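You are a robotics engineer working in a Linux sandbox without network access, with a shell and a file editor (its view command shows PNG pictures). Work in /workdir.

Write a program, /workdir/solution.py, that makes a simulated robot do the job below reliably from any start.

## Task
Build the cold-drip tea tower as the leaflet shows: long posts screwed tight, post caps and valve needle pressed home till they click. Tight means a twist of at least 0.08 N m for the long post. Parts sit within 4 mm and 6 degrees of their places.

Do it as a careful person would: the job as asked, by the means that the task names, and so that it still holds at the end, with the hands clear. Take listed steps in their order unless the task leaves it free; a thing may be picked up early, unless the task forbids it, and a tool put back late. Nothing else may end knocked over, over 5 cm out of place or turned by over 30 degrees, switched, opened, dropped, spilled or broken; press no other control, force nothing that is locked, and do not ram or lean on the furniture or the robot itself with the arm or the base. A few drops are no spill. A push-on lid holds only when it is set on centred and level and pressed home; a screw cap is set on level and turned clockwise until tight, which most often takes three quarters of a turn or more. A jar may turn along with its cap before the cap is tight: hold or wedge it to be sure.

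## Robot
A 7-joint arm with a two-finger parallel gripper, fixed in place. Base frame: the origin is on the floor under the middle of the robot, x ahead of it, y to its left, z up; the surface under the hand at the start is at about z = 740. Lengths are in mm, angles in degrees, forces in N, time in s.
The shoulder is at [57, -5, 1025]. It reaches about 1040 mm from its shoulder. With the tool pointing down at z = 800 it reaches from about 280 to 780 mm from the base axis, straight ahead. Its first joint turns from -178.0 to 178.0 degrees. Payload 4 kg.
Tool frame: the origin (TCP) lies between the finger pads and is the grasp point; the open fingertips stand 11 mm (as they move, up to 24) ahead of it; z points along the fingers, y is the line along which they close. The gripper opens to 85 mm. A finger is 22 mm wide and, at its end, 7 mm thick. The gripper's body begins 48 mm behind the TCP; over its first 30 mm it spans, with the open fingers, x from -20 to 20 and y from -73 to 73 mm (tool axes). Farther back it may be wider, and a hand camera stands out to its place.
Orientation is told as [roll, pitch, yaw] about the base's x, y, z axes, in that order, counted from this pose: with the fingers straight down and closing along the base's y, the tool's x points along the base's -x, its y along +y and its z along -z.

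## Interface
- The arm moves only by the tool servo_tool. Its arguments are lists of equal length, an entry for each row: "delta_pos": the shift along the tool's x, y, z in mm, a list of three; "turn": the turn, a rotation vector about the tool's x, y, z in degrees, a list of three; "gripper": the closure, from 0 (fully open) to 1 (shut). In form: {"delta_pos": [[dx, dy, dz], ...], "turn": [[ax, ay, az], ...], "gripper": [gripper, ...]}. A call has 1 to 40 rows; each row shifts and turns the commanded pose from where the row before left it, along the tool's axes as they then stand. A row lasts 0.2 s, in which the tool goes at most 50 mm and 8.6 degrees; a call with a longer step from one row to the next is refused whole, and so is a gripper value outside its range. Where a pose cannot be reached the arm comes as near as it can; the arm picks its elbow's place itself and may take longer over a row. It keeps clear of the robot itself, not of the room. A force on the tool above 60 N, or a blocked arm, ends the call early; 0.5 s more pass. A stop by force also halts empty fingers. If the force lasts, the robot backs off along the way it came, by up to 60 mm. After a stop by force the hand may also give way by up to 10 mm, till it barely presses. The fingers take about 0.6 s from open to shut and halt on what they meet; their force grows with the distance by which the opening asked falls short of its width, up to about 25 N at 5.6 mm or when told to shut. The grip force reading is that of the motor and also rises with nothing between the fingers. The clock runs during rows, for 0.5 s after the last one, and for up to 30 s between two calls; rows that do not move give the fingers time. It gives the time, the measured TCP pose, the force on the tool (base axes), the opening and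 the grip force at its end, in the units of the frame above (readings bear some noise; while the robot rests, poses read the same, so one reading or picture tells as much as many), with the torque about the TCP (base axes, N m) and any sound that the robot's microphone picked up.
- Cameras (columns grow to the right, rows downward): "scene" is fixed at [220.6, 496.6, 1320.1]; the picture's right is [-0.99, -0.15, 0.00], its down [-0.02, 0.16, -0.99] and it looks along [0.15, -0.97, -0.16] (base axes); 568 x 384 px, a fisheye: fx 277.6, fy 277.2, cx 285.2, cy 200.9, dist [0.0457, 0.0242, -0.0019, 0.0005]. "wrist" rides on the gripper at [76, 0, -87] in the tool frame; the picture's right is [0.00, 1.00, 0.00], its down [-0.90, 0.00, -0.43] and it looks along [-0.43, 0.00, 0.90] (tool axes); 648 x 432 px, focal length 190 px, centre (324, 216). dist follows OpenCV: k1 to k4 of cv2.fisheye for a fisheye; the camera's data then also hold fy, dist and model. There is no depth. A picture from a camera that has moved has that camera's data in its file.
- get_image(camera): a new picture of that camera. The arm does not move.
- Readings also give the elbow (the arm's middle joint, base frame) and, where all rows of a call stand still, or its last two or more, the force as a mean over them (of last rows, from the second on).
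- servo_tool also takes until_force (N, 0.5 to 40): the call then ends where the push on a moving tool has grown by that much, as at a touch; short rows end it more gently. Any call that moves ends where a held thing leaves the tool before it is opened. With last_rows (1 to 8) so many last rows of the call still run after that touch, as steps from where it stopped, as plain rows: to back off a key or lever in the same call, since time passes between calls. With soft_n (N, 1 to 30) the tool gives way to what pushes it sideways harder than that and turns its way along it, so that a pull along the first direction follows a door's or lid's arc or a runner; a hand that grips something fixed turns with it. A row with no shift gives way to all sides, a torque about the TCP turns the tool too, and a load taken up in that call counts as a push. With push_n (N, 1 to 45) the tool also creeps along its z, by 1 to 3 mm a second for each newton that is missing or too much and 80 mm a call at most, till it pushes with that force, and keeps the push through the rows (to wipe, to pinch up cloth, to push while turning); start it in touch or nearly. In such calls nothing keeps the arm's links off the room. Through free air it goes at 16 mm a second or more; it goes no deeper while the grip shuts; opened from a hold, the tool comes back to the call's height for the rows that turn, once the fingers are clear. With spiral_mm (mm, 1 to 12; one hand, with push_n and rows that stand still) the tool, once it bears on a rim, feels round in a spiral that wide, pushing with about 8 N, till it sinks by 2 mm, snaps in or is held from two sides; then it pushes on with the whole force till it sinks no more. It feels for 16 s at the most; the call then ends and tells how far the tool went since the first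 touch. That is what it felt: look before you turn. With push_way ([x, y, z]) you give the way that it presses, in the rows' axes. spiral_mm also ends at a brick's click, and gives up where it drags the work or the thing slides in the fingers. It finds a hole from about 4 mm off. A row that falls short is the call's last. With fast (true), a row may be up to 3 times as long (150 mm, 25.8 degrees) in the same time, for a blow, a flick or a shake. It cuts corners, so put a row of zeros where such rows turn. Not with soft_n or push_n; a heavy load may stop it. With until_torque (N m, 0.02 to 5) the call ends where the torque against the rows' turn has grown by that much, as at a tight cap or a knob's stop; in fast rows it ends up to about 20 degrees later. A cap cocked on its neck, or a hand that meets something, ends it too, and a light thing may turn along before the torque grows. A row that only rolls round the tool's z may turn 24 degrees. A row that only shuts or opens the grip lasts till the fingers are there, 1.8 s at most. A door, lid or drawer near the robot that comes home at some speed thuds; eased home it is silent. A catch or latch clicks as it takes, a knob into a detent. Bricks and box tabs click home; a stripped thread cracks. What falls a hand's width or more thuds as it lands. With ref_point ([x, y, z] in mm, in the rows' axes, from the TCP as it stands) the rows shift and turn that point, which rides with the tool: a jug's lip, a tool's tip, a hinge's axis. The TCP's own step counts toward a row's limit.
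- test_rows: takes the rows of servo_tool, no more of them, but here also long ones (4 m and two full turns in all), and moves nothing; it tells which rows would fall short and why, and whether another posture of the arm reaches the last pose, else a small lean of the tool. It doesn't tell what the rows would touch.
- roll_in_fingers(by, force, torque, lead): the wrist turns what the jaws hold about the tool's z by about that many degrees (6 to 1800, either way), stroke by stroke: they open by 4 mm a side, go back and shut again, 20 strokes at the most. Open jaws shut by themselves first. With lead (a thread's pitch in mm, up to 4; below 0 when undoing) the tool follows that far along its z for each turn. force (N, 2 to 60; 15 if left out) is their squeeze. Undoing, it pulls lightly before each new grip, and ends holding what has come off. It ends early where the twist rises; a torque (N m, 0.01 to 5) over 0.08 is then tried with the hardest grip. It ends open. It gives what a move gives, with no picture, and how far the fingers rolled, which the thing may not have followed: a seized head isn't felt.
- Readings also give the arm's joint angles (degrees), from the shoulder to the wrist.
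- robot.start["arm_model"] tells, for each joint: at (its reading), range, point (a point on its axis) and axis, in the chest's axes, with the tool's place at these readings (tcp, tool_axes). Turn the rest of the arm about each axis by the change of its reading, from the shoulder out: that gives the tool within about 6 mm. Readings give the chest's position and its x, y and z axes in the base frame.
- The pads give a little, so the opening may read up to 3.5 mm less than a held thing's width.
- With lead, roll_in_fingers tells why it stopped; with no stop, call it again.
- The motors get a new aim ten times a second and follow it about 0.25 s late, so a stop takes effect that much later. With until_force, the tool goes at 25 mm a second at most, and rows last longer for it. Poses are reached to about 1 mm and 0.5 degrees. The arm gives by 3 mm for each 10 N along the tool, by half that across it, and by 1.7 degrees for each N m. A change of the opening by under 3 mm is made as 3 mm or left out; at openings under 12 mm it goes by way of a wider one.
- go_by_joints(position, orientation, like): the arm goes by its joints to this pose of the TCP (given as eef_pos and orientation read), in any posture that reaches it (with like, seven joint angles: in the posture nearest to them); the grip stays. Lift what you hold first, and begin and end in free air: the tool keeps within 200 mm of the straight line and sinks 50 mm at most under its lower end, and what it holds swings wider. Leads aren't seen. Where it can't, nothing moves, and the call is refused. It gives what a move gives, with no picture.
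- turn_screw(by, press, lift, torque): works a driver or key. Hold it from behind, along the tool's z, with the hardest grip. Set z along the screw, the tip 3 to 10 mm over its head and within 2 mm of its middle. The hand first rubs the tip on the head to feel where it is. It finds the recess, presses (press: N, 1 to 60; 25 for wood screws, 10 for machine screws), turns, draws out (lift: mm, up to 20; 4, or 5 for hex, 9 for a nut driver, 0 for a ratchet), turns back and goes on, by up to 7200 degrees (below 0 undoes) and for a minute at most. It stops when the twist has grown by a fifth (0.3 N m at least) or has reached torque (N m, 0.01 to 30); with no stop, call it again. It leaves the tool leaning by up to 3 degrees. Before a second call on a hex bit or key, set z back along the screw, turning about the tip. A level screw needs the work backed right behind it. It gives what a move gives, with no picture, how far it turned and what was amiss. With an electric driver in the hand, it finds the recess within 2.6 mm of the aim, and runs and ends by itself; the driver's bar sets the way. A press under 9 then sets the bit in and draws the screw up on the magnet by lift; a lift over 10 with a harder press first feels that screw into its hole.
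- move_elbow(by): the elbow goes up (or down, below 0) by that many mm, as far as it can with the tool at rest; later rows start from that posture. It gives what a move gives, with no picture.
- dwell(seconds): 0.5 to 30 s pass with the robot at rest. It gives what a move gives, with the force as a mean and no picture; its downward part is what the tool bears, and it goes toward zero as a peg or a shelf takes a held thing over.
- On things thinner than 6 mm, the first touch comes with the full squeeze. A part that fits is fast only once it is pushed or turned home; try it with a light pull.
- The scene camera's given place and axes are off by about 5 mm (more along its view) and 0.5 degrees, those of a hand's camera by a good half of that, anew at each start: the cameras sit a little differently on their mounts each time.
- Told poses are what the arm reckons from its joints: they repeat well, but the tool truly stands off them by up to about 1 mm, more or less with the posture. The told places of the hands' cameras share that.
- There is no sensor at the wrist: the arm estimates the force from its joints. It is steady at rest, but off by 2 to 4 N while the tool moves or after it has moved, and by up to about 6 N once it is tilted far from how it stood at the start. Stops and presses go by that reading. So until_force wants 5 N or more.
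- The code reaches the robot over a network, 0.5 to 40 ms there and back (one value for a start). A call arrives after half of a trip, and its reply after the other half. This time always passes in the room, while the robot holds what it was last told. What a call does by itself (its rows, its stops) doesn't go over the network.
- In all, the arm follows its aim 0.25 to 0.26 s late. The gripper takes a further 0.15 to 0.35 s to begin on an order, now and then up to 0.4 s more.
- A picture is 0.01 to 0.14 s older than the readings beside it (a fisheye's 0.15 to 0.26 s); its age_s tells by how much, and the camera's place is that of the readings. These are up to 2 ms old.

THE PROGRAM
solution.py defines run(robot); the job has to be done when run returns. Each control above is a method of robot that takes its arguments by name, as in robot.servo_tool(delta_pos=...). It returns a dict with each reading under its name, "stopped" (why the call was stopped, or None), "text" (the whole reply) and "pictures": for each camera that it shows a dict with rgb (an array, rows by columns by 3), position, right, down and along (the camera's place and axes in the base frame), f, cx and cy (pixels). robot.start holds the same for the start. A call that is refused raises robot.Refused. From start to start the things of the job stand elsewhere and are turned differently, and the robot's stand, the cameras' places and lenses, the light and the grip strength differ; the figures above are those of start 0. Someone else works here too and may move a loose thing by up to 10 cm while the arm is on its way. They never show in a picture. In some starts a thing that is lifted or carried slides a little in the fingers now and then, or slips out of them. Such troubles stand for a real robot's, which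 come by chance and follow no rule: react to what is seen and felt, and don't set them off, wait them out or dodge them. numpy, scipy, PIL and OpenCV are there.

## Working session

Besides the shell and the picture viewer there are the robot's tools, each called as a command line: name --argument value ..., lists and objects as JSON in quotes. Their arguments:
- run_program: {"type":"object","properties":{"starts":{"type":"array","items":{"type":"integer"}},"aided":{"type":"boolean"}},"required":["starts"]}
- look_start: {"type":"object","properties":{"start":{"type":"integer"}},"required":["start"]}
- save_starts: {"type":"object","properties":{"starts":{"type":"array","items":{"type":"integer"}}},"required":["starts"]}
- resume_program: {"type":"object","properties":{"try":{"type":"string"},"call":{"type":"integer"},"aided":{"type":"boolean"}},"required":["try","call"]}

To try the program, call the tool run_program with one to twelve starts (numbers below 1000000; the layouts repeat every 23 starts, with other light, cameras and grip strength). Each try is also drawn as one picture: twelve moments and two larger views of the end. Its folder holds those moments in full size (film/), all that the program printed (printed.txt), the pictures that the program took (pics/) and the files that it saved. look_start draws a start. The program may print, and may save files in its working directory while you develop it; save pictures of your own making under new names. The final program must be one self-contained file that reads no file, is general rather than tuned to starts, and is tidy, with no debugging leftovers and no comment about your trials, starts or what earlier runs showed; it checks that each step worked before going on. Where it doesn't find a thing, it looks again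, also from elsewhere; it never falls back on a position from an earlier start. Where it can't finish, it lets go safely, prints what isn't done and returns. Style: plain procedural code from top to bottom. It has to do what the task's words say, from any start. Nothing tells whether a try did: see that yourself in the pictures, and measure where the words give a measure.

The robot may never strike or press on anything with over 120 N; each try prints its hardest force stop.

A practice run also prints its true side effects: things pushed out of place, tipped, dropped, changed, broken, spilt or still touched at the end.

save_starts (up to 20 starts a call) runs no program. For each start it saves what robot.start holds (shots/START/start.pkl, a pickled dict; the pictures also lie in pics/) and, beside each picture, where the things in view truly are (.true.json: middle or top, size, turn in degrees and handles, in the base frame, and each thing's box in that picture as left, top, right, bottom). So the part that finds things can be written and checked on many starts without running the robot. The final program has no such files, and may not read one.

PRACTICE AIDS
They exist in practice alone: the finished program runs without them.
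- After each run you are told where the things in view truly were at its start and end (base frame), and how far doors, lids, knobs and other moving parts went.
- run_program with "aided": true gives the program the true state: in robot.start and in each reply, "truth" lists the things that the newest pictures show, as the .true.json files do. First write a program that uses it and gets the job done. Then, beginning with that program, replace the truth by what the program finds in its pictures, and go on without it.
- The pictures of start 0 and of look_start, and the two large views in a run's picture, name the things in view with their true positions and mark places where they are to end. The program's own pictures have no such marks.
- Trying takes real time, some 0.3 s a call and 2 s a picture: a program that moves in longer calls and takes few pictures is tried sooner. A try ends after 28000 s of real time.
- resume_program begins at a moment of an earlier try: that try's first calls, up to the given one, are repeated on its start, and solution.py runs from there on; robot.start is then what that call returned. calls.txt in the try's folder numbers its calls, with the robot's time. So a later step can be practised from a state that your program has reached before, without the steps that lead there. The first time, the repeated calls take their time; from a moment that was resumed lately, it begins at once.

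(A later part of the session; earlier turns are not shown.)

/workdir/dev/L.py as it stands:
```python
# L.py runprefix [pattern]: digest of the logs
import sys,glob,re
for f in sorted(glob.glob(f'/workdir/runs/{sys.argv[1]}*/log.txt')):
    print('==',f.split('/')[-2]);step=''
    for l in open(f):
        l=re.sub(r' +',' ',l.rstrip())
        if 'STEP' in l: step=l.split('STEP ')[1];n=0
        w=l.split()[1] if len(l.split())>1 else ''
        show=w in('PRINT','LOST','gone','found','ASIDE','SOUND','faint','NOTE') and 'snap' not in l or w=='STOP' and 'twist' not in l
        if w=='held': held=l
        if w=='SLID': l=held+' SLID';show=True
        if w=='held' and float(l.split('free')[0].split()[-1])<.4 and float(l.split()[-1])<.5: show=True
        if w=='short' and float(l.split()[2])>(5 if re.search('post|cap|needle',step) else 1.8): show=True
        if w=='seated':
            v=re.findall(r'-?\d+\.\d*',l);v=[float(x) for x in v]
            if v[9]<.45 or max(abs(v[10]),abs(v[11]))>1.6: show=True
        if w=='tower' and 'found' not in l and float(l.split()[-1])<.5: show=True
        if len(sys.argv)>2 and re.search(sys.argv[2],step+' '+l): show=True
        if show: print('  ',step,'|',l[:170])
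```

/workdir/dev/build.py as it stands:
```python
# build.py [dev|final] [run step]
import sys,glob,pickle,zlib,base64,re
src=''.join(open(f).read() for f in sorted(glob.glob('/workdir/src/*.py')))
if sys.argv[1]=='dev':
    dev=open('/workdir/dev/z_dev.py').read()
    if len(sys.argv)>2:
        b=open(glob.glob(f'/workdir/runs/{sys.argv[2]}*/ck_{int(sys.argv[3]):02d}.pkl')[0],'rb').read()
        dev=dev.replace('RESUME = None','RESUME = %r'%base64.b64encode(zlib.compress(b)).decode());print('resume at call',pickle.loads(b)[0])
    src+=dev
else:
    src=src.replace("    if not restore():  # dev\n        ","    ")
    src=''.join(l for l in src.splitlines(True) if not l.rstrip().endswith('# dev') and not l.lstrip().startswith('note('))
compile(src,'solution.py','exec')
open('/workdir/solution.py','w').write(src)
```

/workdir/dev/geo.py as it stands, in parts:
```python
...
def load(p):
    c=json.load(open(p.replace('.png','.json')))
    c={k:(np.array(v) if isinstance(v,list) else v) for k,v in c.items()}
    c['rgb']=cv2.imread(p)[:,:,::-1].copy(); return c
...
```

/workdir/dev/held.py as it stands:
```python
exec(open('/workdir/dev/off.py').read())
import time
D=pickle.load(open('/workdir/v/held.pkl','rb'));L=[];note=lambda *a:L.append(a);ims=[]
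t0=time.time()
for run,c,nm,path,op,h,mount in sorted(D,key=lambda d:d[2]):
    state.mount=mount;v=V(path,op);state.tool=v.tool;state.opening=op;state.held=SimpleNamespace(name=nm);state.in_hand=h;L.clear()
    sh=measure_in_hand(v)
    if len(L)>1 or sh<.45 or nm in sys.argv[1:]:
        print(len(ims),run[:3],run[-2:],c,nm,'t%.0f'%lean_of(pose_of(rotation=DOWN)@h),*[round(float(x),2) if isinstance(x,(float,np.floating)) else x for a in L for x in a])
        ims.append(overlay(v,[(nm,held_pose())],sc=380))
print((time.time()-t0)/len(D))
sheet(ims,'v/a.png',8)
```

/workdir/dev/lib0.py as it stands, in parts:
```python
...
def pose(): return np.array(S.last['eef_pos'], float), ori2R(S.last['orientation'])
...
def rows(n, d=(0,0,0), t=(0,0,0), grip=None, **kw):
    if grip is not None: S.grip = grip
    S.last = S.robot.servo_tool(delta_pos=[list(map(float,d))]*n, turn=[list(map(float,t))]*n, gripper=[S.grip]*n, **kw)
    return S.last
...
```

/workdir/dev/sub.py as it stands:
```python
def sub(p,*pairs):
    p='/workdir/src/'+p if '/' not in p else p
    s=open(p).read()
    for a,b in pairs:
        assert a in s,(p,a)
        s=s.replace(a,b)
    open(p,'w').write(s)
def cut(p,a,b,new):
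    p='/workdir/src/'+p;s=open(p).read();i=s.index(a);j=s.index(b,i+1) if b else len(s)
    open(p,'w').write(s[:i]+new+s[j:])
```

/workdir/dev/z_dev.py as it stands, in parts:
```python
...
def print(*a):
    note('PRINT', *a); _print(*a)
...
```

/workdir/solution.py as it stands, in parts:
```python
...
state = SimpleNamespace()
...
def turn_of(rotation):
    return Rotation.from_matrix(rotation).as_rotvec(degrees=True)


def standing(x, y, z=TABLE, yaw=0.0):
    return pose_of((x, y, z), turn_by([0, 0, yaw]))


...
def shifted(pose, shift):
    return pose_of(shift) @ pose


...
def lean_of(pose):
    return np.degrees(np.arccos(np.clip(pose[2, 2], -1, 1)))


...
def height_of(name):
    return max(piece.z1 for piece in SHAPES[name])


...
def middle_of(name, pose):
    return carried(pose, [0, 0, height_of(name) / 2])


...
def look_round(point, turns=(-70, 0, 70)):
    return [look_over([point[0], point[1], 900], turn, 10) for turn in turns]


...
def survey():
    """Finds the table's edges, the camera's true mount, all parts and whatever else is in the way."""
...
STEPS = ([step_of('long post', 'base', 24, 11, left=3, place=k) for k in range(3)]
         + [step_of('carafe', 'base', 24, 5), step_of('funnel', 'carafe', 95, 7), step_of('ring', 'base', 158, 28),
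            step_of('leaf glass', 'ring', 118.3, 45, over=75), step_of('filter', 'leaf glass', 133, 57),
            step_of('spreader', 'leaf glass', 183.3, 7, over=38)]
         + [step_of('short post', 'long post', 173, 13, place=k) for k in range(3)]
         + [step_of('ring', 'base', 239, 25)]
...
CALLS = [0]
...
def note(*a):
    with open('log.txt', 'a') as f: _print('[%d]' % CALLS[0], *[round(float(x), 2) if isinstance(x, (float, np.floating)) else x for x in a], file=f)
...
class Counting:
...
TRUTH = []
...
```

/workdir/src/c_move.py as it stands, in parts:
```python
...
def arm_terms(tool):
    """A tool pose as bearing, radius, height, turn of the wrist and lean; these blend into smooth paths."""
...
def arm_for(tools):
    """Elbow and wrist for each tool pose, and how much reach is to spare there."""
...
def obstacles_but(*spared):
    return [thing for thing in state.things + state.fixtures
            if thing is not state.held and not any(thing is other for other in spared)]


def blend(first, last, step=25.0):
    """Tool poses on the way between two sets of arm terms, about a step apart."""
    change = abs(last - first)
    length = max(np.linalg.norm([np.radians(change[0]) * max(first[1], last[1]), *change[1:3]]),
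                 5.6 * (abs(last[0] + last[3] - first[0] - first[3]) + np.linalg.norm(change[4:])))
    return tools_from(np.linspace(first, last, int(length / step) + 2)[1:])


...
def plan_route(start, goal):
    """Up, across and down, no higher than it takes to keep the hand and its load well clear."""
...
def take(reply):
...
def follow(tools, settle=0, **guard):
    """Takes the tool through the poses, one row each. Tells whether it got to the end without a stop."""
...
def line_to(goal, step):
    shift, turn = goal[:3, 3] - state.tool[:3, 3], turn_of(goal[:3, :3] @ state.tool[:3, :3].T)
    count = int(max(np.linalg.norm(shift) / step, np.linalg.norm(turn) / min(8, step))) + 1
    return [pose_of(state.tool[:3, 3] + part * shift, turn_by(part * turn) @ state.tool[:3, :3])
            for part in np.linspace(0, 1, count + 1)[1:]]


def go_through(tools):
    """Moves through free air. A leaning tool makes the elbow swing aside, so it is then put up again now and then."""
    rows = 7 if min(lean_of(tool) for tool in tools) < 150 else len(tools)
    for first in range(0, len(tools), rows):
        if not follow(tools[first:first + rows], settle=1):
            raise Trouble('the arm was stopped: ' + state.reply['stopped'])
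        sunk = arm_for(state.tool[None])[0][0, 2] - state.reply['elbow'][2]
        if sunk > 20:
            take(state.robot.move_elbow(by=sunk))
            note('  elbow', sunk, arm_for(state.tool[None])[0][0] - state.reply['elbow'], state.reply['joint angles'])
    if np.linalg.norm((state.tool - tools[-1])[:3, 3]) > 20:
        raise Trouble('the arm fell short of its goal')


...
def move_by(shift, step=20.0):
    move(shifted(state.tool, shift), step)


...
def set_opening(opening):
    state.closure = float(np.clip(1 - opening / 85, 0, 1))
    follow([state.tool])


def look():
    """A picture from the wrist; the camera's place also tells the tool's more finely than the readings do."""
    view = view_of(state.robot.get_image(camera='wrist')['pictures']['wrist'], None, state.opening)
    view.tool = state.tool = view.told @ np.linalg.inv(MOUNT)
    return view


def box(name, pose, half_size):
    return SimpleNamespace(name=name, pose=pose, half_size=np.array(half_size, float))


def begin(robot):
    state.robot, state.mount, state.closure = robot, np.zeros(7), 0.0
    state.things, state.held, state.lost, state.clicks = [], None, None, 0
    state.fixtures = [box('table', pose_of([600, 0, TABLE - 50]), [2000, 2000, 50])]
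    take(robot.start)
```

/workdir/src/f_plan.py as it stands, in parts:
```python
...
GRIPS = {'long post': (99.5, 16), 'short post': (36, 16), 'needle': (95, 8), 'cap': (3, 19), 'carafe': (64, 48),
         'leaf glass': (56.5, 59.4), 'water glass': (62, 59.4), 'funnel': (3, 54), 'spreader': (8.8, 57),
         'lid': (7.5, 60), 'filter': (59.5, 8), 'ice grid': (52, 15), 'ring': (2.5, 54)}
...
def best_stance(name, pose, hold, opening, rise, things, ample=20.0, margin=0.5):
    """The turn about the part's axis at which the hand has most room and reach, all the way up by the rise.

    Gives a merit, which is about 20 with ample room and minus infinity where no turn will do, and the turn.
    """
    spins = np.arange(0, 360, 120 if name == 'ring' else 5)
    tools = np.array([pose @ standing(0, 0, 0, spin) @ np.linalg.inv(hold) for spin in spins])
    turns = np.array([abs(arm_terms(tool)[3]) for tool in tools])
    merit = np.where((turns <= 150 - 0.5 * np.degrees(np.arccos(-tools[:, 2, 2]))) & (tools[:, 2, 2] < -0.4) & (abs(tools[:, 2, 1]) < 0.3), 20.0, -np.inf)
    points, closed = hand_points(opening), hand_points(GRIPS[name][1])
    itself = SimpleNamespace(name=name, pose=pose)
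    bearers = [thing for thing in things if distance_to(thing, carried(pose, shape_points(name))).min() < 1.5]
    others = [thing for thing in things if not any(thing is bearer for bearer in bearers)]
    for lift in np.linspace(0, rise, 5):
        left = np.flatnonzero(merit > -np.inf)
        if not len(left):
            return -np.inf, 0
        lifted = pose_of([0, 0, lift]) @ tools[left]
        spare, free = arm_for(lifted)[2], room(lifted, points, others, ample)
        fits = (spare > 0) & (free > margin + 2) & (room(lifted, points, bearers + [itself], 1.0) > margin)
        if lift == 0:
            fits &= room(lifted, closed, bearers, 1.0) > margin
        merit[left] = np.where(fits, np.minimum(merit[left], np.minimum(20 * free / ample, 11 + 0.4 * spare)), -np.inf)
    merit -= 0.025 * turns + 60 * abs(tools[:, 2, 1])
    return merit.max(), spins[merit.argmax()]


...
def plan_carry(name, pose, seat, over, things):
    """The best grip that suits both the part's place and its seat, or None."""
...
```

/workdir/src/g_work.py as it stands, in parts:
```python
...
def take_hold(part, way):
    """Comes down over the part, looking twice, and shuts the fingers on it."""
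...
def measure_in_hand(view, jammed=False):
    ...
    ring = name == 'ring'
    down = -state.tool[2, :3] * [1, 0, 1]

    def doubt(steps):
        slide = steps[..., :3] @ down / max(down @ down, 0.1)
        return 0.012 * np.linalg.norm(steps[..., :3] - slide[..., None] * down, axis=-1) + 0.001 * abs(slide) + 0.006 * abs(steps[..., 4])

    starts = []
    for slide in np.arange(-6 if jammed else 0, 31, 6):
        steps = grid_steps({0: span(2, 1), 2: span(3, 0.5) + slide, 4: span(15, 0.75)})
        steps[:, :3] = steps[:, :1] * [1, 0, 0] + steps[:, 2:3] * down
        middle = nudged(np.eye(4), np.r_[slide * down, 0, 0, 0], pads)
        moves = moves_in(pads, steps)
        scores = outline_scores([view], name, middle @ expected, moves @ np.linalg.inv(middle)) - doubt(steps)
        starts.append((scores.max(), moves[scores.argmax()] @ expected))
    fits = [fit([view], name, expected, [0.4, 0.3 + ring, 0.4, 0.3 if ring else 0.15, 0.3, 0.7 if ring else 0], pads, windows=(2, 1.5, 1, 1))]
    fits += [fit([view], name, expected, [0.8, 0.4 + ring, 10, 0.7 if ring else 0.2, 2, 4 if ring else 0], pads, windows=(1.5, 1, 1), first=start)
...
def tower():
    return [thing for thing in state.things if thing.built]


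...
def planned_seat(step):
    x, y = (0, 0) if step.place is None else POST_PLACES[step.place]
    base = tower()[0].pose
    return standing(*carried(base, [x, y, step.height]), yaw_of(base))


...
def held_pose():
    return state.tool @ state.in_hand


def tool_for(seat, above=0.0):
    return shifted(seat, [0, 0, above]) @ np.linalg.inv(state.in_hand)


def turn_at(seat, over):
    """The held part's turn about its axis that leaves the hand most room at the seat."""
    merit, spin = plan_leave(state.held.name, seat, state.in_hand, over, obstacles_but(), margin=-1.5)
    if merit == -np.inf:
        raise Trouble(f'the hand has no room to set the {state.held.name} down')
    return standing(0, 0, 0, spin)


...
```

View /workdir/v/leaf.png

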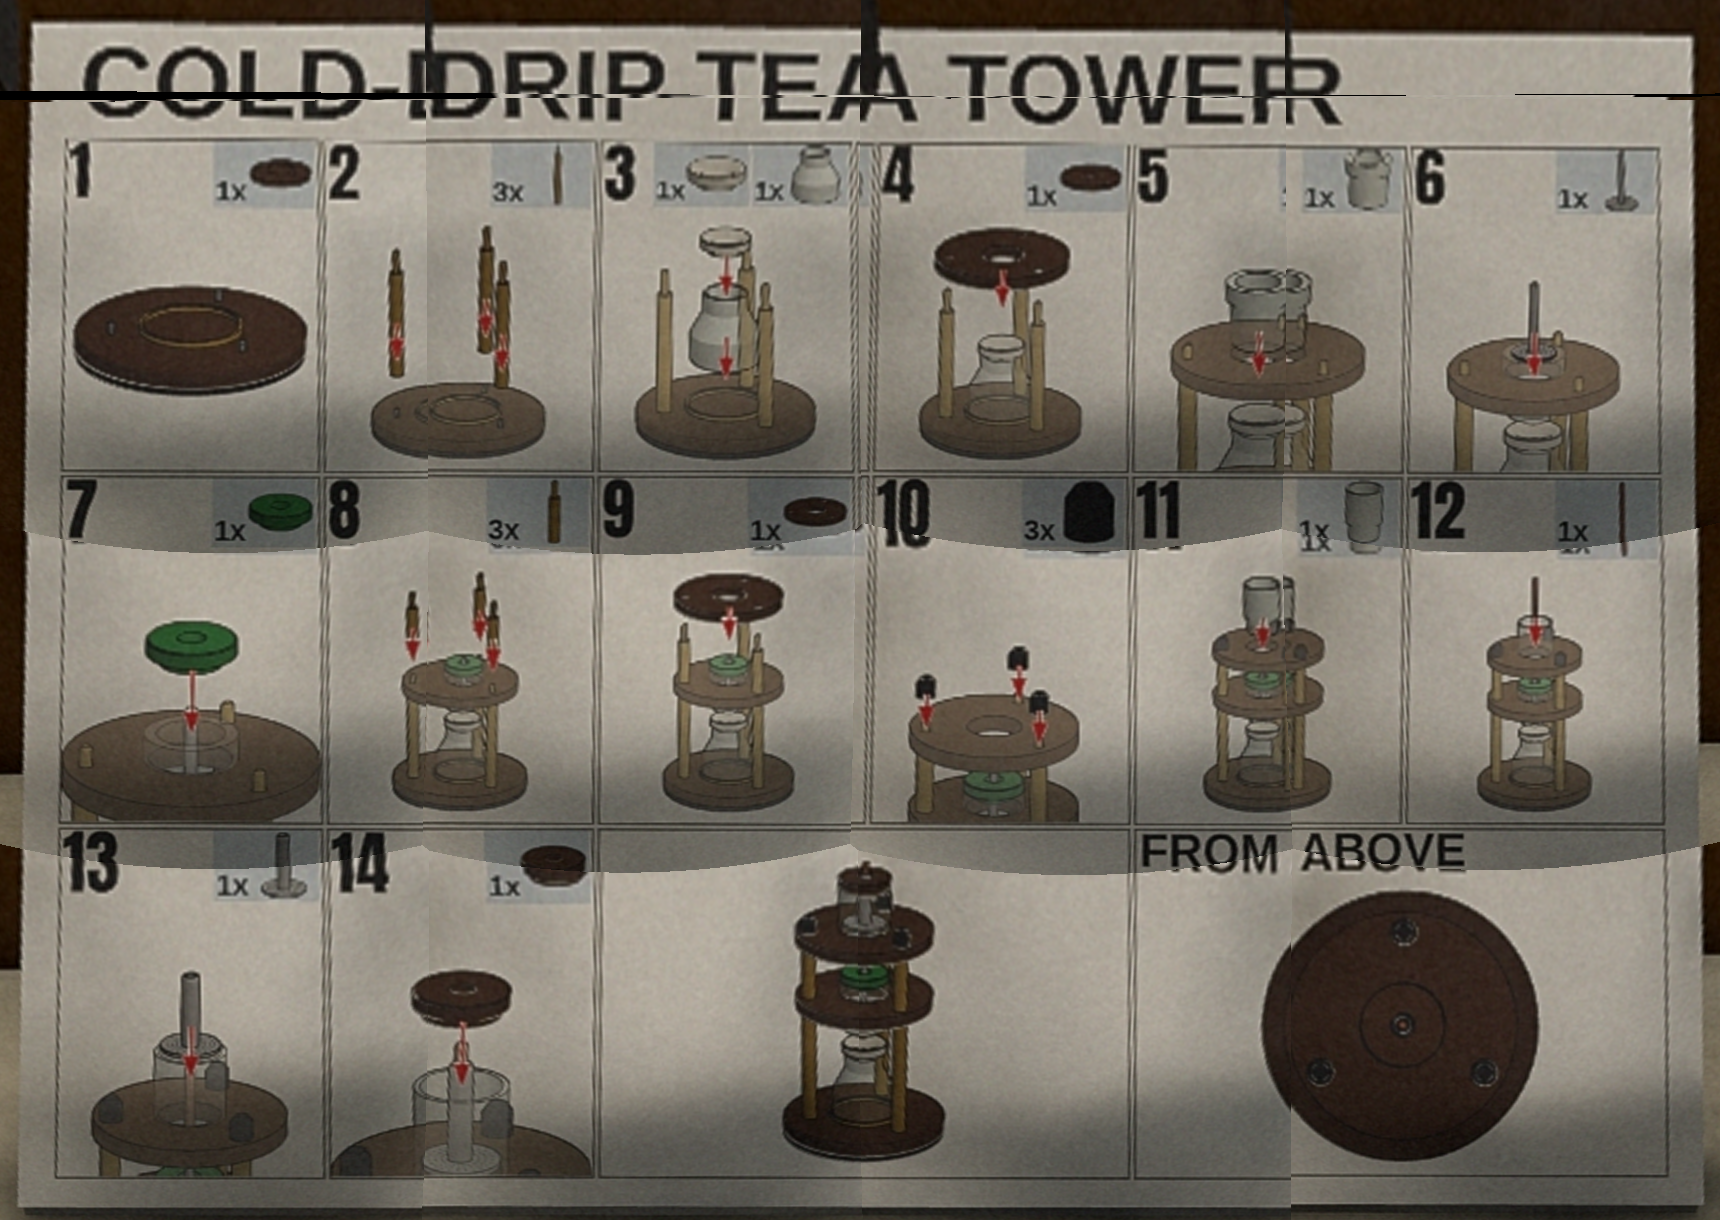

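```bash
cd /workdir; python dev/L.py 026 | cut -c1-200 | head -120
```

```text
== 026_start50
== 026_start51
== 026_start52
== 026_start53
    | [16] PRINT END done 0 cpu 1 time 21.9
== 026_start55
   0 long post | [39] ASIDE leaf glass [ 523.08 -318.64 763.61 -0.37 -56.95] [ 303.37 -438.28 763.61 -27.65 49.79]
   15 cap | [431] found again [('cap', array([ 293.86, -189.86, 740. , 0. , 0. ]), np.float64(0.84))]
   15 cap | [431] PRINT trouble: the cap was moved
   19 lid | [547] PRINT END done 20 cpu 87 time 1239.2
== 026_start57
   13 cap | [418] held [-0.03 0.06 0.03 0. -0.07 -0. ] 0.61 free [-0.39 0.09 0.23 -0. -3.49 -0. ] 0.8 SLID
   17 needle | [509] faint needle 0.0
   17 needle | [509] gone ['needle'] 0.49
   17 needle | [516] found again [('needle', array([407.59, 483.02, 746. , -0. , -0. ]), np.float64(0.76))]
   17 needle | [516] PRINT trouble: something was moved
   17 needle | [542] seated [-0.15 0.07 0.17 0.58 -0.82 0. ] 0.77 tight [-0.15 -0.02] 0.64 off seat [ 2.02 -0.09]
   19 lid | [587] PRINT END done 20 cpu 92 time 1276.1
== 026_start59
== 026_start60
   0 long post | [55] short 15.57 [-0.09 0.21] [-0.8, 0.1, 1.1] [-0.07, -0.11, 0.16]
   0 long post | [62] short 15.41 [0.04 0.4 ] [-0.1, -0.3, 1.0] [0.19, -0.01, 0.27]
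   0 long post | [68] short 15.5 [-1.56 0.7 ] [-3.4, -0.3, 2.9] [0.11, -0.13, 0.16]
   0 long post | [75] short 15.3 [-0.32 1.14] [-0.2, -1.7, 0.1] [0.43, -0.13, 0.15]
   0 long post | [82] short 15.34 [-0.42 -0.04] [-1.4, -0.5, 1.2] [-0.05, -0.13, 0.1]
   0 long post | [89] short 15.58 [-0.61 2.04] [-2.1, 2.6, -1.1] [0.09, -0.25, 0.09]
   0 long post | [95] short 15.18 [-1.94 1.18] [-3.7, -1.1, 0.8] [0.37, -0.12, 0.04]
   0 long post | [100] short 23.55 [-0.8 0.01] [-0.5, -0.5, 1.5] [0.1, 0.21, 0.15]
   0 long post | [102] PRINT trouble: the long post does not go into its seat
   0 long post | [108] short 15.16 [-0.33 1.53] [0.3, 1.3, 0.5] [0.0, 0.0, 0.14]
   0 long post | [115] short 15.42 [-0.39 0.34] [-1.3, -1.1, 1.0] [0.17, -0.16, 0.13]
   0 long post | [122] short 15.63 [-1.04 0.52] [-0.5, 0.6, 1.2] [0.08, 0.09, 0.17]
   0 long post | [129] short 15.1 [0.09 1.25] [-0.7, 1.9, 0.5] [0.25, -0.15, 0.27]
   0 long post | [136] short 15.45 [-0.1 0.02] [-0.2, -1.7, 0.8] [0.18, 0.03, 0.04]
   0 long post | [142] short 15.56 [-0.45 1.98] [-1.8, 2.4, -0.4] [0.14, -0.14, 0.08]
   0 long post | [148] short 14.98 [-2.12 0.94] [-3.3, 0.1, 1.0] [0.16, -0.05, 0.13]
   0 long post | [154] short 23.15 [-0.39 0.04] [-1.4, 0.5, 0.8] [0.02, -0.04, 0.07]
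   0 long post | [156] PRINT trouble: the long post does not go into its seat
   0 long post | [160] short 23.15 [-0.09 0.41] [-0.8, -0.6, -0.1] [0.17, -0.16, -0.02]
   0 long post | [164] short 23.47 [-0.24 0.39] [-1.0, 0.1, 0.6] [-0.09, -0.18, 0.18]
   0 long post | [169] short 23.33 [-0.59 0.19] [-1.3, -1.2, 0.4] [0.19, -0.24, 0.04]
   0 long post | [174] short 23.48 [0.28 0.65] [-1.3, -0.5, 0.4] [0.01, -0.13, -0.01]
   0 long post | [179] short 22.82 [-0.76 0.41] [-0.4, -0.8, -1.3] [0.18, -0.02, 0.17]
   0 long post | [186] short 12.4 [-0.31 -0.08] [-0.7, -1.3, 0.7] [0.21, -0.08, 0.22]
   0 long post | [191] short 22.36 [-0.4 0.88] [-0.7, -0.6, 0.2] [-0.01, -0.15, 0.04]
   0 long post | [194] held [ 0.07 -0.09 0.09 0.05 -0.07 -0. ] 0.34 free [-0.22 0.1 6.13 -0.24 -4.53 -0. ] 0.39
   0 long post | [198] short 11.98 [-0.1 -0. ] [-0.8, -1.4, -0.7] [0.32, -0.11, 0.26]
   0 long post | [200] PRINT trouble: the long post does not go into its seat
   0 long post | [206] short 11.97 [-0.14 0.2 ] [-1.2, -0.1, 0.1] [0.03, -0.19, 0.06]
   0 long post | [209] held [-0.06 0.07 0.08 -0.01 -0.28 -0. ] 0.37 free [ 0.25 0.15 6.48 -0.2 -3.89 -0. ] 0.35
   0 long post | [213] short 12.09 [0.06 0.45] [-1.3, -1.3, 1.5] [0.24, -0.19, 0.1]
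   0 long post | [221] short 11.81 [0.44 1.13] [-0.8, -1.6, 0.3] [0.11, -0.05, 0.25]
   0 long post | [224] held [-0.11 0.02 -0.03 0.01 -0.14 -0. ] 0.34 free [-1.49 0.16 13.18 -0.34 -5.6 -0. ] 0.63 SLID
   1 long post | [264] short 12.76 [-0.77 0.35] [-0.4, -0.6, 0.6] [0.1, 0.09, 0.24]
   1 long post | [271] short 12.78 [-1.07 -0.11] [-0.9, -0.2, 0.4] [0.06, -0.1, 0.09]
   1 long post | [278] short 12.68 [-2.09 -0.2 ] [-2.7, -0.2, 0.6] [0.09, 0.14, 0.12]
   1 long post | [286] short 13.02 [-0.03 0.15] [0.3, -0.9, -0.1] [0.23, 0.0, 0.12]
   1 long post | [293] short 13.09 [-1.48 -0.93] [-4.0, -1.0, 0.5] [0.0, -0.02, 0.02]
   1 long post | [296] held [-0.17 -0.01 0.02 -0.01 -0.3 0. ] 0.41 free [-0.31 -0.03 2.23 -0.13 -1.66 -0. ] 0.54 SLID
   1 long post | [296] tower [-2.74 -2.87 0.98 -0.14 0.18 -1.18] 0.3
   1 long post | [308] short 11.0 [-0.92 0.25] [-1.0, -1.0, 0.0] [0.21, -0.09, 0.07]
   1 long post | [314] short 18.68 [-0.08 -0.18] [-1.4, -1.7, -0.1] [0.25, -0.03, -0.01]
   1 long post | [320] short 19.08 [-0.6 0.58] [-0.3, -0.1, 1.2] [0.12, -0.02, 0.1]
   1 long post | [322] PRINT trouble: the long post does not go into its seat
   1 long post | [324] held [ 0.05 -0.03 0.03 0.04 0.07 0. ] 0.49 free [-0.47 -0.08 7.7 0.1 -0.96 0. ] 0.64 SLID
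   12 ring | [586] short 16.89 [0.32 0.53] [0.5, -0.7, -2.1] [0.03, 0.11, 0.08]
   12 ring | [589] held [-0.18 0.12 0.07 0.32 -0.18 0.54] 0.37 free [-0.2 0.02 -0.32 0.32 -7.6 0.06] 0.91 SLID
   14 cap | [638] held [-0.24 -0. -0.16 0. -0.01 -0. ] 0.28 free [-0.19 -0.06 -0.42 -0. -1.2 -0. ] 0.34
   15 cap | [655] faint cap 0.41
   19 lid | [755] SOUND heard: thud
   19 lid | [755] STOP stopped in row 6: the held thing left the tool; the commanded pose is now the measured one
   19 lid | [755] PRINT trouble: the lid slipped out of the fingers
   19 lid | [755] LOST lid [341.67 -50.6 850.7 0.14 0.04]
   19 lid | [789] PRINT END done 20 cpu 96 time 1489.4
```

```bash
cd /workdir; python dev/held.py | cut -c1-220; cat runs/026_start50/calls.txt | head -5; ls runs/026_start50
```

```text
0 024 47 413 cap t0   held [ 0.39  0.06  0.31  0.   -0.04 -0.  ] 0.77 free [-0.07  0.05  1.22 -0.01 -0.94 -0.  ] 0.84     SLID
1 024 49 367 cap t0   held [-0.19  0.06 -0.13 -0.01  0.    0.  ] 0.42 free [ 0.01  0.09 -0.6  -0.    0.09  0.  ] 0.38
2 026 57 418 cap t0   held [-0.03  0.06  0.03  0.   -0.07 -0.  ] 0.61 free [-0.21  0.1   0.03 -0.   -2.6  -0.  ] 0.75     SLID
3 026 60 638 cap t0   held [-0.24 -0.01 -0.16  0.   -0.01 -0.  ] 0.28 free [-0.07 -0.05 -0.55 -0.   -0.73 -0.  ] 0.32
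4 024 46 120 carafe t20   held [ 0.29  0.02 -0.1  -0.04 -0.27  0.  ] 0.35 free [ 0.43  0.04 -0.24 -0.05 -0.45  0.  ] 0.36
5 026 55 179 funnel t0   held [ 0.26 -0.25 -0.17  0.07 -0.36  0.  ] 0.72 free [-0.2  -0.19  0.4   0.13 -1.2   0.  ] 0.8     SLID
6 024 48 217 leaf glass t45   held [ 0.09  0.09 -0.1   0.01  0.02  0.  ] 0.17 free [ 1.37  0.2  -1.68 -0.08 -1.67 -0.  ] 0.15
7 026 55 228 leaf glass t56   held [-0.15  0.02  0.09 -0.14  0.02  0.  ] 0.43 free [-1.41 -0.12  0.96 -0.26  2.16  0.  ] 0.46
8 024 48 71 long post t1   held [ 0.62  0.18  0.49 -0.07  0.04  0.  ] 0.71 free [ 0.05  0.18  2.26 -0.09  0.56  0.  ] 0.85     SLID
9 026 60 50 long post t0   held [-0.07  0.01 -0.08 -0.12  0.07  0.  ] 0.48 free [-0.18  0.03 13.   -0.17  0.02  0.  ] 0.68     SLID
10 026 60 260 long post t0   held [-0.1   0.05 -0.02 -0.   -0.09  0.  ] 0.53 free [-0.21  0.04  9.36 -0.01 -0.13 -0.  ] 0.64     SLID
11 024 49 485 needle t10   held [ 0.03 -0.05 -0.02  0.01  0.15  0.  ] 0.69 free [-0.   -0.14  0.95 -0.03  0.07 -0.  ] 0.79     SLID
12 026 55 490 needle t0   held [ 0.24 -0.1   0.15 -0.04  0.12 -0.  ] 0.64 free [ 0.   -0.12  0.6  -0.06  0.39  0.  ] 0.71     SLID
13 026 57 527 needle t0   held [-0.09  0.09  0.01  0.   -0.19  0.  ] 0.57 free [ 0.08  0.21 29.39 -0.11 -6.79 -0.  ] 0.74     SLID
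14 024 47 339 ring t0   held [-0.08  0.18  0.35  0.   -0.14 -0.22] 0.32 free [ 0.02  0.11  4.78 -0.57 -0.14 -0.41] 0.82     SLID
15 024 47 254 spreader t0   held [-0.99  0.16 -0.4   0.    0.06 -0.  ] 0.3 free [ 0.78 -0.06  3.91  0.05 -0.74  0.  ] 0.88     SLID
16 024 47 51 water glass t105   held [-0.15  0.25  0.48  0.07 -0.33  0.  ] 0.46 free [-0.05 -0.01  0.86 -0.13 -3.05 -0.  ] 0.53     SLID
17 026 57 495 water glass t0   held [ 0.66 -0.12 -0.06 -0.3   0.17 -0.  ] 0.43 free [ 0.81 -0.12 -0.2  -0.37  0.25 -0.  ] 0.45
0.2694822796459856
log.txt
pics
printed.txt
solution.pycat: runs/026_start50/calls.txt: No such file or directory
```

View /workdir/v/a.png

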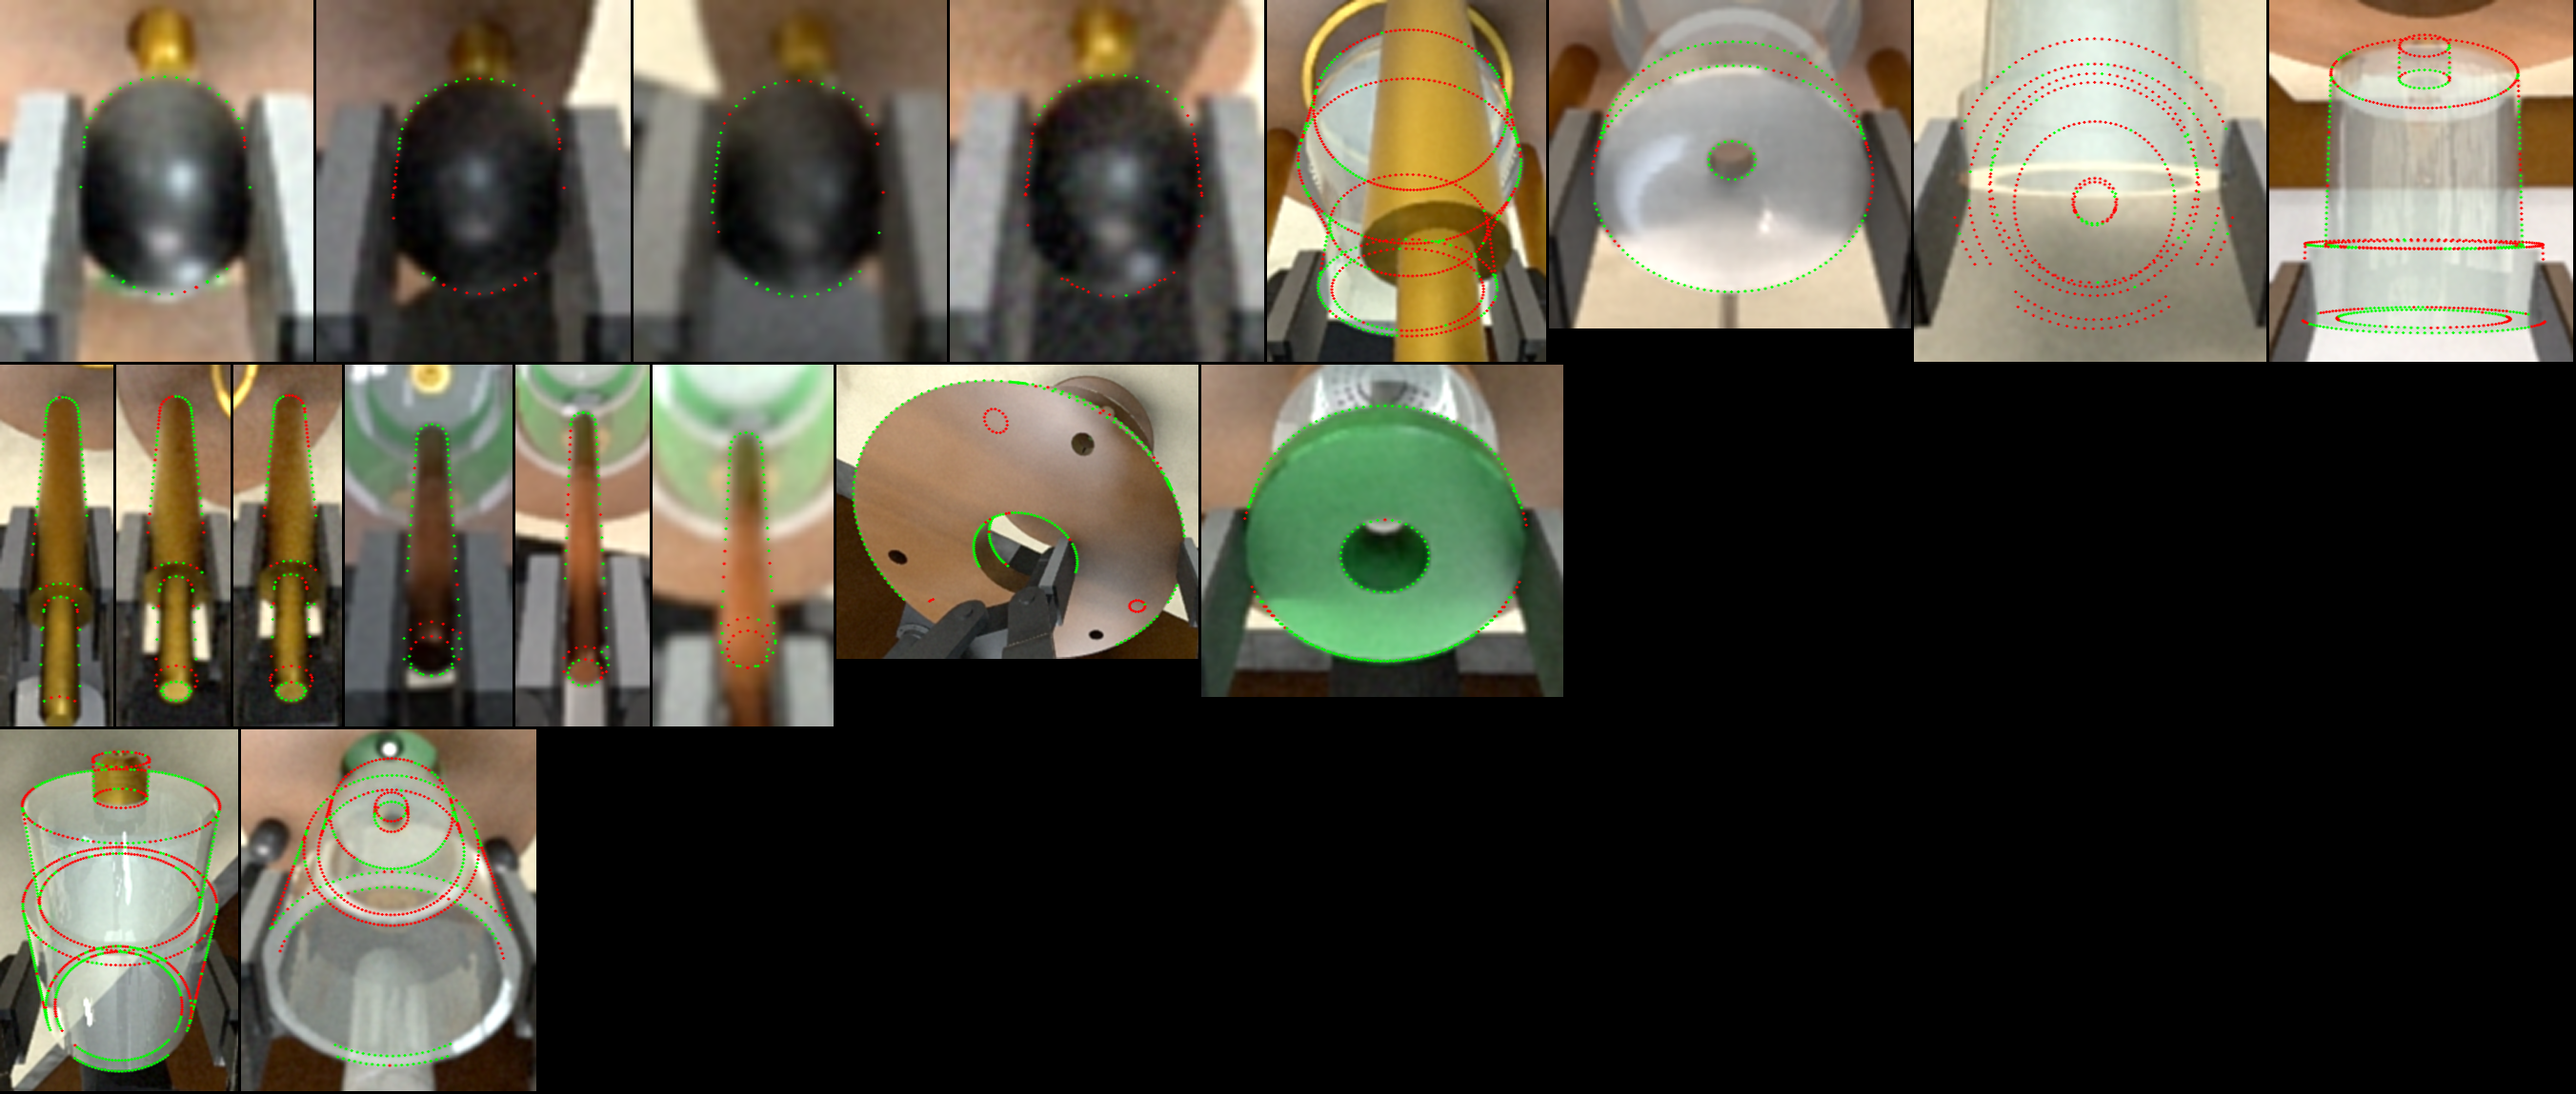

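```bash
cd /workdir; grep -l "left the tool" runs/*/log.txt runs/*/printed.txt 2>/dev/null; for f in $(grep -l "left the tool" runs/*/log.txt); do echo $f; grep -B4 -A3 "left the tool" $f | cut -c1-190; done; python - <<'E'
import pickle
T=pickle.load(open('/workdir/runs/026_start60/truth.pkl','rb'))
print(T[-1][0],T[-1][1][:2])
E
```

```text
runs/021_start27/log.txt
runs/023_start46/log.txt
runs/024_start46/log.txt
runs/024_start48/log.txt
runs/026_start60/log.txt
runs/021_start27/printed.txt
runs/021_start27/log.txt
[113]   hover [0.11 1.15 0.  ] 0.88
[116]   close [ 0.39  0.01 -0.  ] 0.81 off [-1.11 -0.16 -0.08  0.16  0.16  0.28]
[118]   width 14.3
[118]   in hand [ 0.71  0.   -0.1   0.    0.1   0.  ]
[120]     STOP stopped in row 4: the held thing left the tool; the commanded pose is now the measured one
[120] PRINT ice grid the arm was stopped: stopped in row 4: the held thing left the tool; the commanded pose is now the measured one
runs/023_start46/log.txt
[109]   hover [-0.77 -2.04  0.  ] 0.91
[112]   close [-0.1  -0.13  0.  ] 0.6 off [-0.72 -1.28 -0.21 -0.14 -0.09 -0.35]
[114]   width 47.7
[114]   in hand [ 0.36  0.    0.1   0.    0.2  -0.  ]
[116]     STOP stopped in row 4: the held thing left the tool; the commanded pose is now the measured one
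[116] PRINT trouble: the carafe slipped out of the fingers
[116]   way [ 765.33 -150.81  795.7    -0.09   -0.05] merit -0.9 open 66 tilt 10.0 terms [ -12.13  720.06  877.95 -148.27    5.33   -8.58]
[119]   faint carafe 0.13
runs/024_start46/log.txt
[285]   close [-0.46 -0.13  0.  ] 0.91 off [-0.24 -0.18  0.06 -0.01 -0.03  0.27]
[286]   width 16.0
[286]   in hand [-0.69 -0.   -0.3  -0.   -0.1   0.  ]
[289]     SOUND heard: thud
[289]     STOP stopped in row 14: the held thing left the tool; the commanded pose is now the measured one
[289] PRINT trouble: the short post slipped out of the fingers
[289] LOST short post [597.48  82.39 943.7   -0.02   0.1 ]
[297] PRINT not found again {'short post': 1}
runs/024_start48/log.txt
[173]   hover [-1.    3.68 -0.  ] 1.0
[176]   close [-0.07  0.26 -0.  ] 0.77 off [ 0.39 -0.52  0.3   0.28  0.02 -0.16]
[177]   width 58.8
[177]   in hand [-0.5  -0.    0.87  0.   -0.1  -0.  ]
[179]     STOP stopped in row 4: the held thing left the tool; the commanded pose is now the measured one
[179] PRINT trouble: the leaf glass slipped out of the fingers
[179] LOST leaf glass [ 698.47 -159.84  801.6    -0.24    0.27]
[187]   way [ 696.78 -164.25  763.61  -23.    -52.1 ] merit 0.76 open 77.4 tilt 32.0 terms [-21.25 649.54 776.53  87.43  51.65  -2.32]
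[190]   hover [-0.63 -0.61 -0.  ] 0.78
[193]   close [ 0.25 -0.59 -0.  ] 0.47 off [ 1.53  0.22  0.35  0.11 -0.17  0.02]
[195]   width 57.5
[195]   in hand [-0.96 -0.   -0.54  0.   -0.2   0.  ]
[197]     STOP stopped in row 5: the held thing left the tool; the commanded pose is now the measured one
[197] PRINT trouble: the leaf glass slipped out of the fingers
[197] LOST leaf glass [ 697.31 -165.55  857.54  -23.3   -51.9 ]
[205] ASIDE leaf glass [ 692.93 -186.95  763.61  -15.78  -54.72] [596.4   79.23 763.61 -56.34  -8.32]
runs/026_start60/log.txt
[752]   close [-0.25  0.23 -0.  ] 0.85 off [-0.33  0.69  0.25  0.07 -0.04 -0.32]
[753]   width 57.9
[753]   in hand [-0.43  0.    0.21  0.    0.   -0.  ]
[755]     SOUND heard: thud
[755]     STOP stopped in row 6: the held thing left the tool; the commanded pose is now the measured one
[755] PRINT trouble: the lid slipped out of the fingers
[755] LOST lid [341.67 -50.6  850.7    0.14   0.04]
[767]   way [371.29 -11.07 740.    -0.    -0.  ] merit 6.17 open 78 tilt 10.0 terms [  -2.16  310.95  768.31 -127.84    7.9    -6.13]
789 [{'name': 'tower base', 'centre': [507.0, 24.0, 757.0], 'size': [190.0, 190.0, 35.0], 'yaw': -89.0, 'tilt': 0, 'foot_top_z': [740.0, 775.0]}, {'name': 'short post', 'centre': [473.0, 81.0, 959.0], 'size': [16.0, 16.0, 91.0], 'yaw': 75.0, 'tilt': 0, 'foot_top_z': [913.0, 1004.0]}]
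```

```bash
cd /workdir; python - <<'E'
exec(open('dev/sub.py').read())
sub('c_move.py',("""        sunk = arm_for(state.tool[None])[0][0, 2] - state.reply['elbow'][2]
        if sunk > 20:
""","""        sunk = min(arm_for(state.tool[None])[0][0, 2] - 40, 1300) - state.reply['elbow'][2]
        if sunk > 50:
"""))
sub('f_plan.py',("np.degrees(np.arccos(-tools[:, 2, 2]))) & (tools[:, 2, 2] < -0.4)","leans) & (leans < 73)"),
("    merit = np.where((turns","    leans = np.array([180 - lean_of(tool) for tool in tools])\n    merit = np.where((turns"))
sub('g_work.py',("""        return 0.012 * np.linalg.norm(steps[..., :3] - slide[..., None] * down, axis=-1) + 0.001 * abs(slide) + 0.006 * abs(steps[..., 4])
""","""        swing = np.minimum(abs(steps[..., 4]) * (0.008 if jammed else 0.03), 0.12 + 0.004 * abs(slide))
        return 0.012 * np.linalg.norm(steps[..., :3] - slide[..., None] * down, axis=-1) + 0.001 * abs(slide) + swing
"""),("np.arange(-6 if jammed else 0, 31, 6)","np.arange(-6 if jammed else 0, min(31, height_of(name) - GRIPS[name][0]), 6)"))
E
python dev/held.py | cut -c1-220
cat > dev/exp.py <<'E'

def run(robot):
    begin(Counting(robot)); state.done=0; survey()
    rng=np.random.default_rng(int(abs(tower()[0].pose[0,3])*100))
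    names=['long post','short post','needle','cap','long post','short post','cap','filter','ice grid','funnel','spreader','lid','leaf glass','water glass','carafe','ring']
    out=[]
    for name in rng.permutation(names):
        name=str(name);step=next(s for s in STEPS if s.name==name)
        try:
            opts=[(p,plan_carry(name,p.pose,planned_seat(step),step.over,obstacles_but(p))) for p in state.things if p.name==name and not hasattr(p,'dropped')]
            opts=[o for o in opts if o[1]]
            if not opts: note('NOTE no way',name);continue
            part,way=opts[0];old=part.pose
            set_opening(way.opening);take_hold(part,way)
            move_by([0,0,12],6.)
            goal=tool_for(planned_seat(step)@turn_at(planned_seat(step),step.over),step.over)
            top=shifted(state.tool,[0,0,way.rise-12]);tools=line_to(top,20.)
            mode=rng.random()<.45
            if mode: k=min(len(tools)-1,rng.integers(2,6))
            else:
                follow(tools,settle=1)
                stops=plan_route(arm_terms(state.tool),arm_terms(goal))
                tools=[t for a,b in zip(stops,stops[1:]) if a is not b for t in blend(a,b,30.)];k=rng.integers(1,max(2,len(tools)-3))
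            tools=np.array([state.tool,*tools[:k+3]]);rows=np.linalg.inv(tools[:-1])@tools[1:]
            g=[1. if i<k-1 else max(0,1-(GRIPS[name][1]+8)/85) for i in range(len(rows))]
            take(state.robot.servo_tool(delta_pos=rows[:,:3,3].tolist(),turn=turn_of(rows[:,:3,:3]).tolist(),gripper=g));state.closure=g[-1]
            at=held_pose();state.held=None;state.things=[t for t in state.things if t is not part]
            move_by([0,0,40]);set_opening(85)
            views=look_round(at[:3,3],(-140,-70,0,70,140));t1=[x for c,T in TRUTH[-9:] for x in T]
            take(state.robot.dwell(seconds=5));look()
            key={'cap':'post cap','filter':'filter','ring':'shelf ring','needle':'needle','carafe':'glass carafe'}.get(name,name)
            c=[x for x in t1+TRUTH[-1][1] if key in x['name'] and not any(np.linalg.norm((middle_of(t.name,t.pose)-x['centre'])[:2])<6 for t in state.things if t.name==name)]
            note('NOTE DROP',name,'lift' if mode else 'carry','from',old[:2,3].round(),'at',at[:3,3].round(),'->',[(x['centre'],x['tilt']) for x in c[:1]+c[-1:]])
            out.append(dict(name=name,at=at,views=[(v.told,v.told_f,v.centre) for v in views],call=CALLS[0],things=pickle.loads(pickle.dumps(state.things)),fixtures=list(state.fixtures),truth=c,all=t1))
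            pickle.dump((out,state.mount,state.table_hue,state.area),open('drops.pkl','wb'))
            if c:
                x=c[-1];state.fixtures.append(box('other',standing(*x['centre']),[height_of(name)/2+5,height_of(name)/2+5,(x['foot_top_z'][1]-x['foot_top_z'][0])/2]))
        except Trouble as e:
            note('NOTE trouble',name,e)
            if state.held: state.held=None;set_opening(85)
    pickle.dump(TRUTH,open('truth.pkl','wb'))
E
python dev/build.py dev; cat dev/exp.py >> solution.py; python -c "import ast;ast.parse(open('solution.py').read())"
```

```text
0 024 49 367 cap t0   held [-0.19  0.06 -0.13 -0.01  0.    0.  ] 0.42 free [ 0.01  0.09 -0.6  -0.    0.09  0.  ] 0.38
1 026 57 418 cap t0   held [-0.03  0.06  0.03  0.   -0.07 -0.  ] 0.61 free [-0.21  0.1   0.03 -0.   -2.6  -0.  ] 0.75     SLID
2 026 60 638 cap t0   held [-0.24 -0.01 -0.16  0.   -0.01 -0.  ] 0.28 free [-0.07 -0.05 -0.55 -0.   -0.73 -0.  ] 0.32
3 024 46 120 carafe t20   held [ 0.29  0.02 -0.1  -0.04 -0.27  0.  ] 0.35 free [ 0.43  0.04 -0.24 -0.05 -0.45  0.  ] 0.36
4 024 48 217 leaf glass t45   held [ 0.09  0.09 -0.1   0.01  0.02  0.  ] 0.17 free [ 0.88 -0.06 -1.22  0.01  0.17  0.  ] 0.16
5 026 55 228 leaf glass t56   held [-0.15  0.02  0.09 -0.14  0.02  0.  ] 0.43 free [-2.08 -0.04  1.87 -0.23  1.63  0.  ] 0.43
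6 024 48 71 long post t1   held [ 0.62  0.18  0.49 -0.07  0.04  0.  ] 0.71 free [ 0.05  0.18  2.26 -0.09  0.56  0.  ] 0.85     SLID
7 026 60 50 long post t0   held [-0.07  0.01 -0.08 -0.12  0.07  0.  ] 0.48 free [-0.18  0.03 13.   -0.17  0.02  0.  ] 0.68     SLID
8 026 60 260 long post t0   held [-0.1   0.05 -0.02 -0.   -0.09  0.  ] 0.53 free [-0.21  0.04  9.36 -0.01 -0.13 -0.  ] 0.64     SLID
9 024 49 485 needle t10   held [ 0.03 -0.05 -0.02  0.01  0.15  0.  ] 0.69 free [-0.   -0.14  0.95 -0.03  0.07 -0.  ] 0.79     SLID
10 026 55 490 needle t0   held [ 0.24 -0.1   0.15 -0.04  0.12 -0.  ] 0.64 free [-0.   -0.13  0.6  -0.07  0.4   0.  ] 0.71     SLID
11 024 47 339 ring t0   held [-0.08  0.18  0.35  0.   -0.14 -0.22] 0.32 free [ 0.07  0.13  4.78 -0.56 -0.14 -0.48] 0.82     SLID
12 024 47 254 spreader t0   held [-0.99  0.16 -0.4   0.    0.06 -0.  ] 0.3 free [ 0.78 -0.06  3.91  0.05 -0.74  0.  ] 0.88     SLID
13 026 57 495 water glass t0   held [ 0.66 -0.12 -0.06 -0.3   0.17 -0.  ] 0.43 free [ 0.81 -0.12 -0.2  -0.37  0.25 -0.  ] 0.45
0.186941960762287
```

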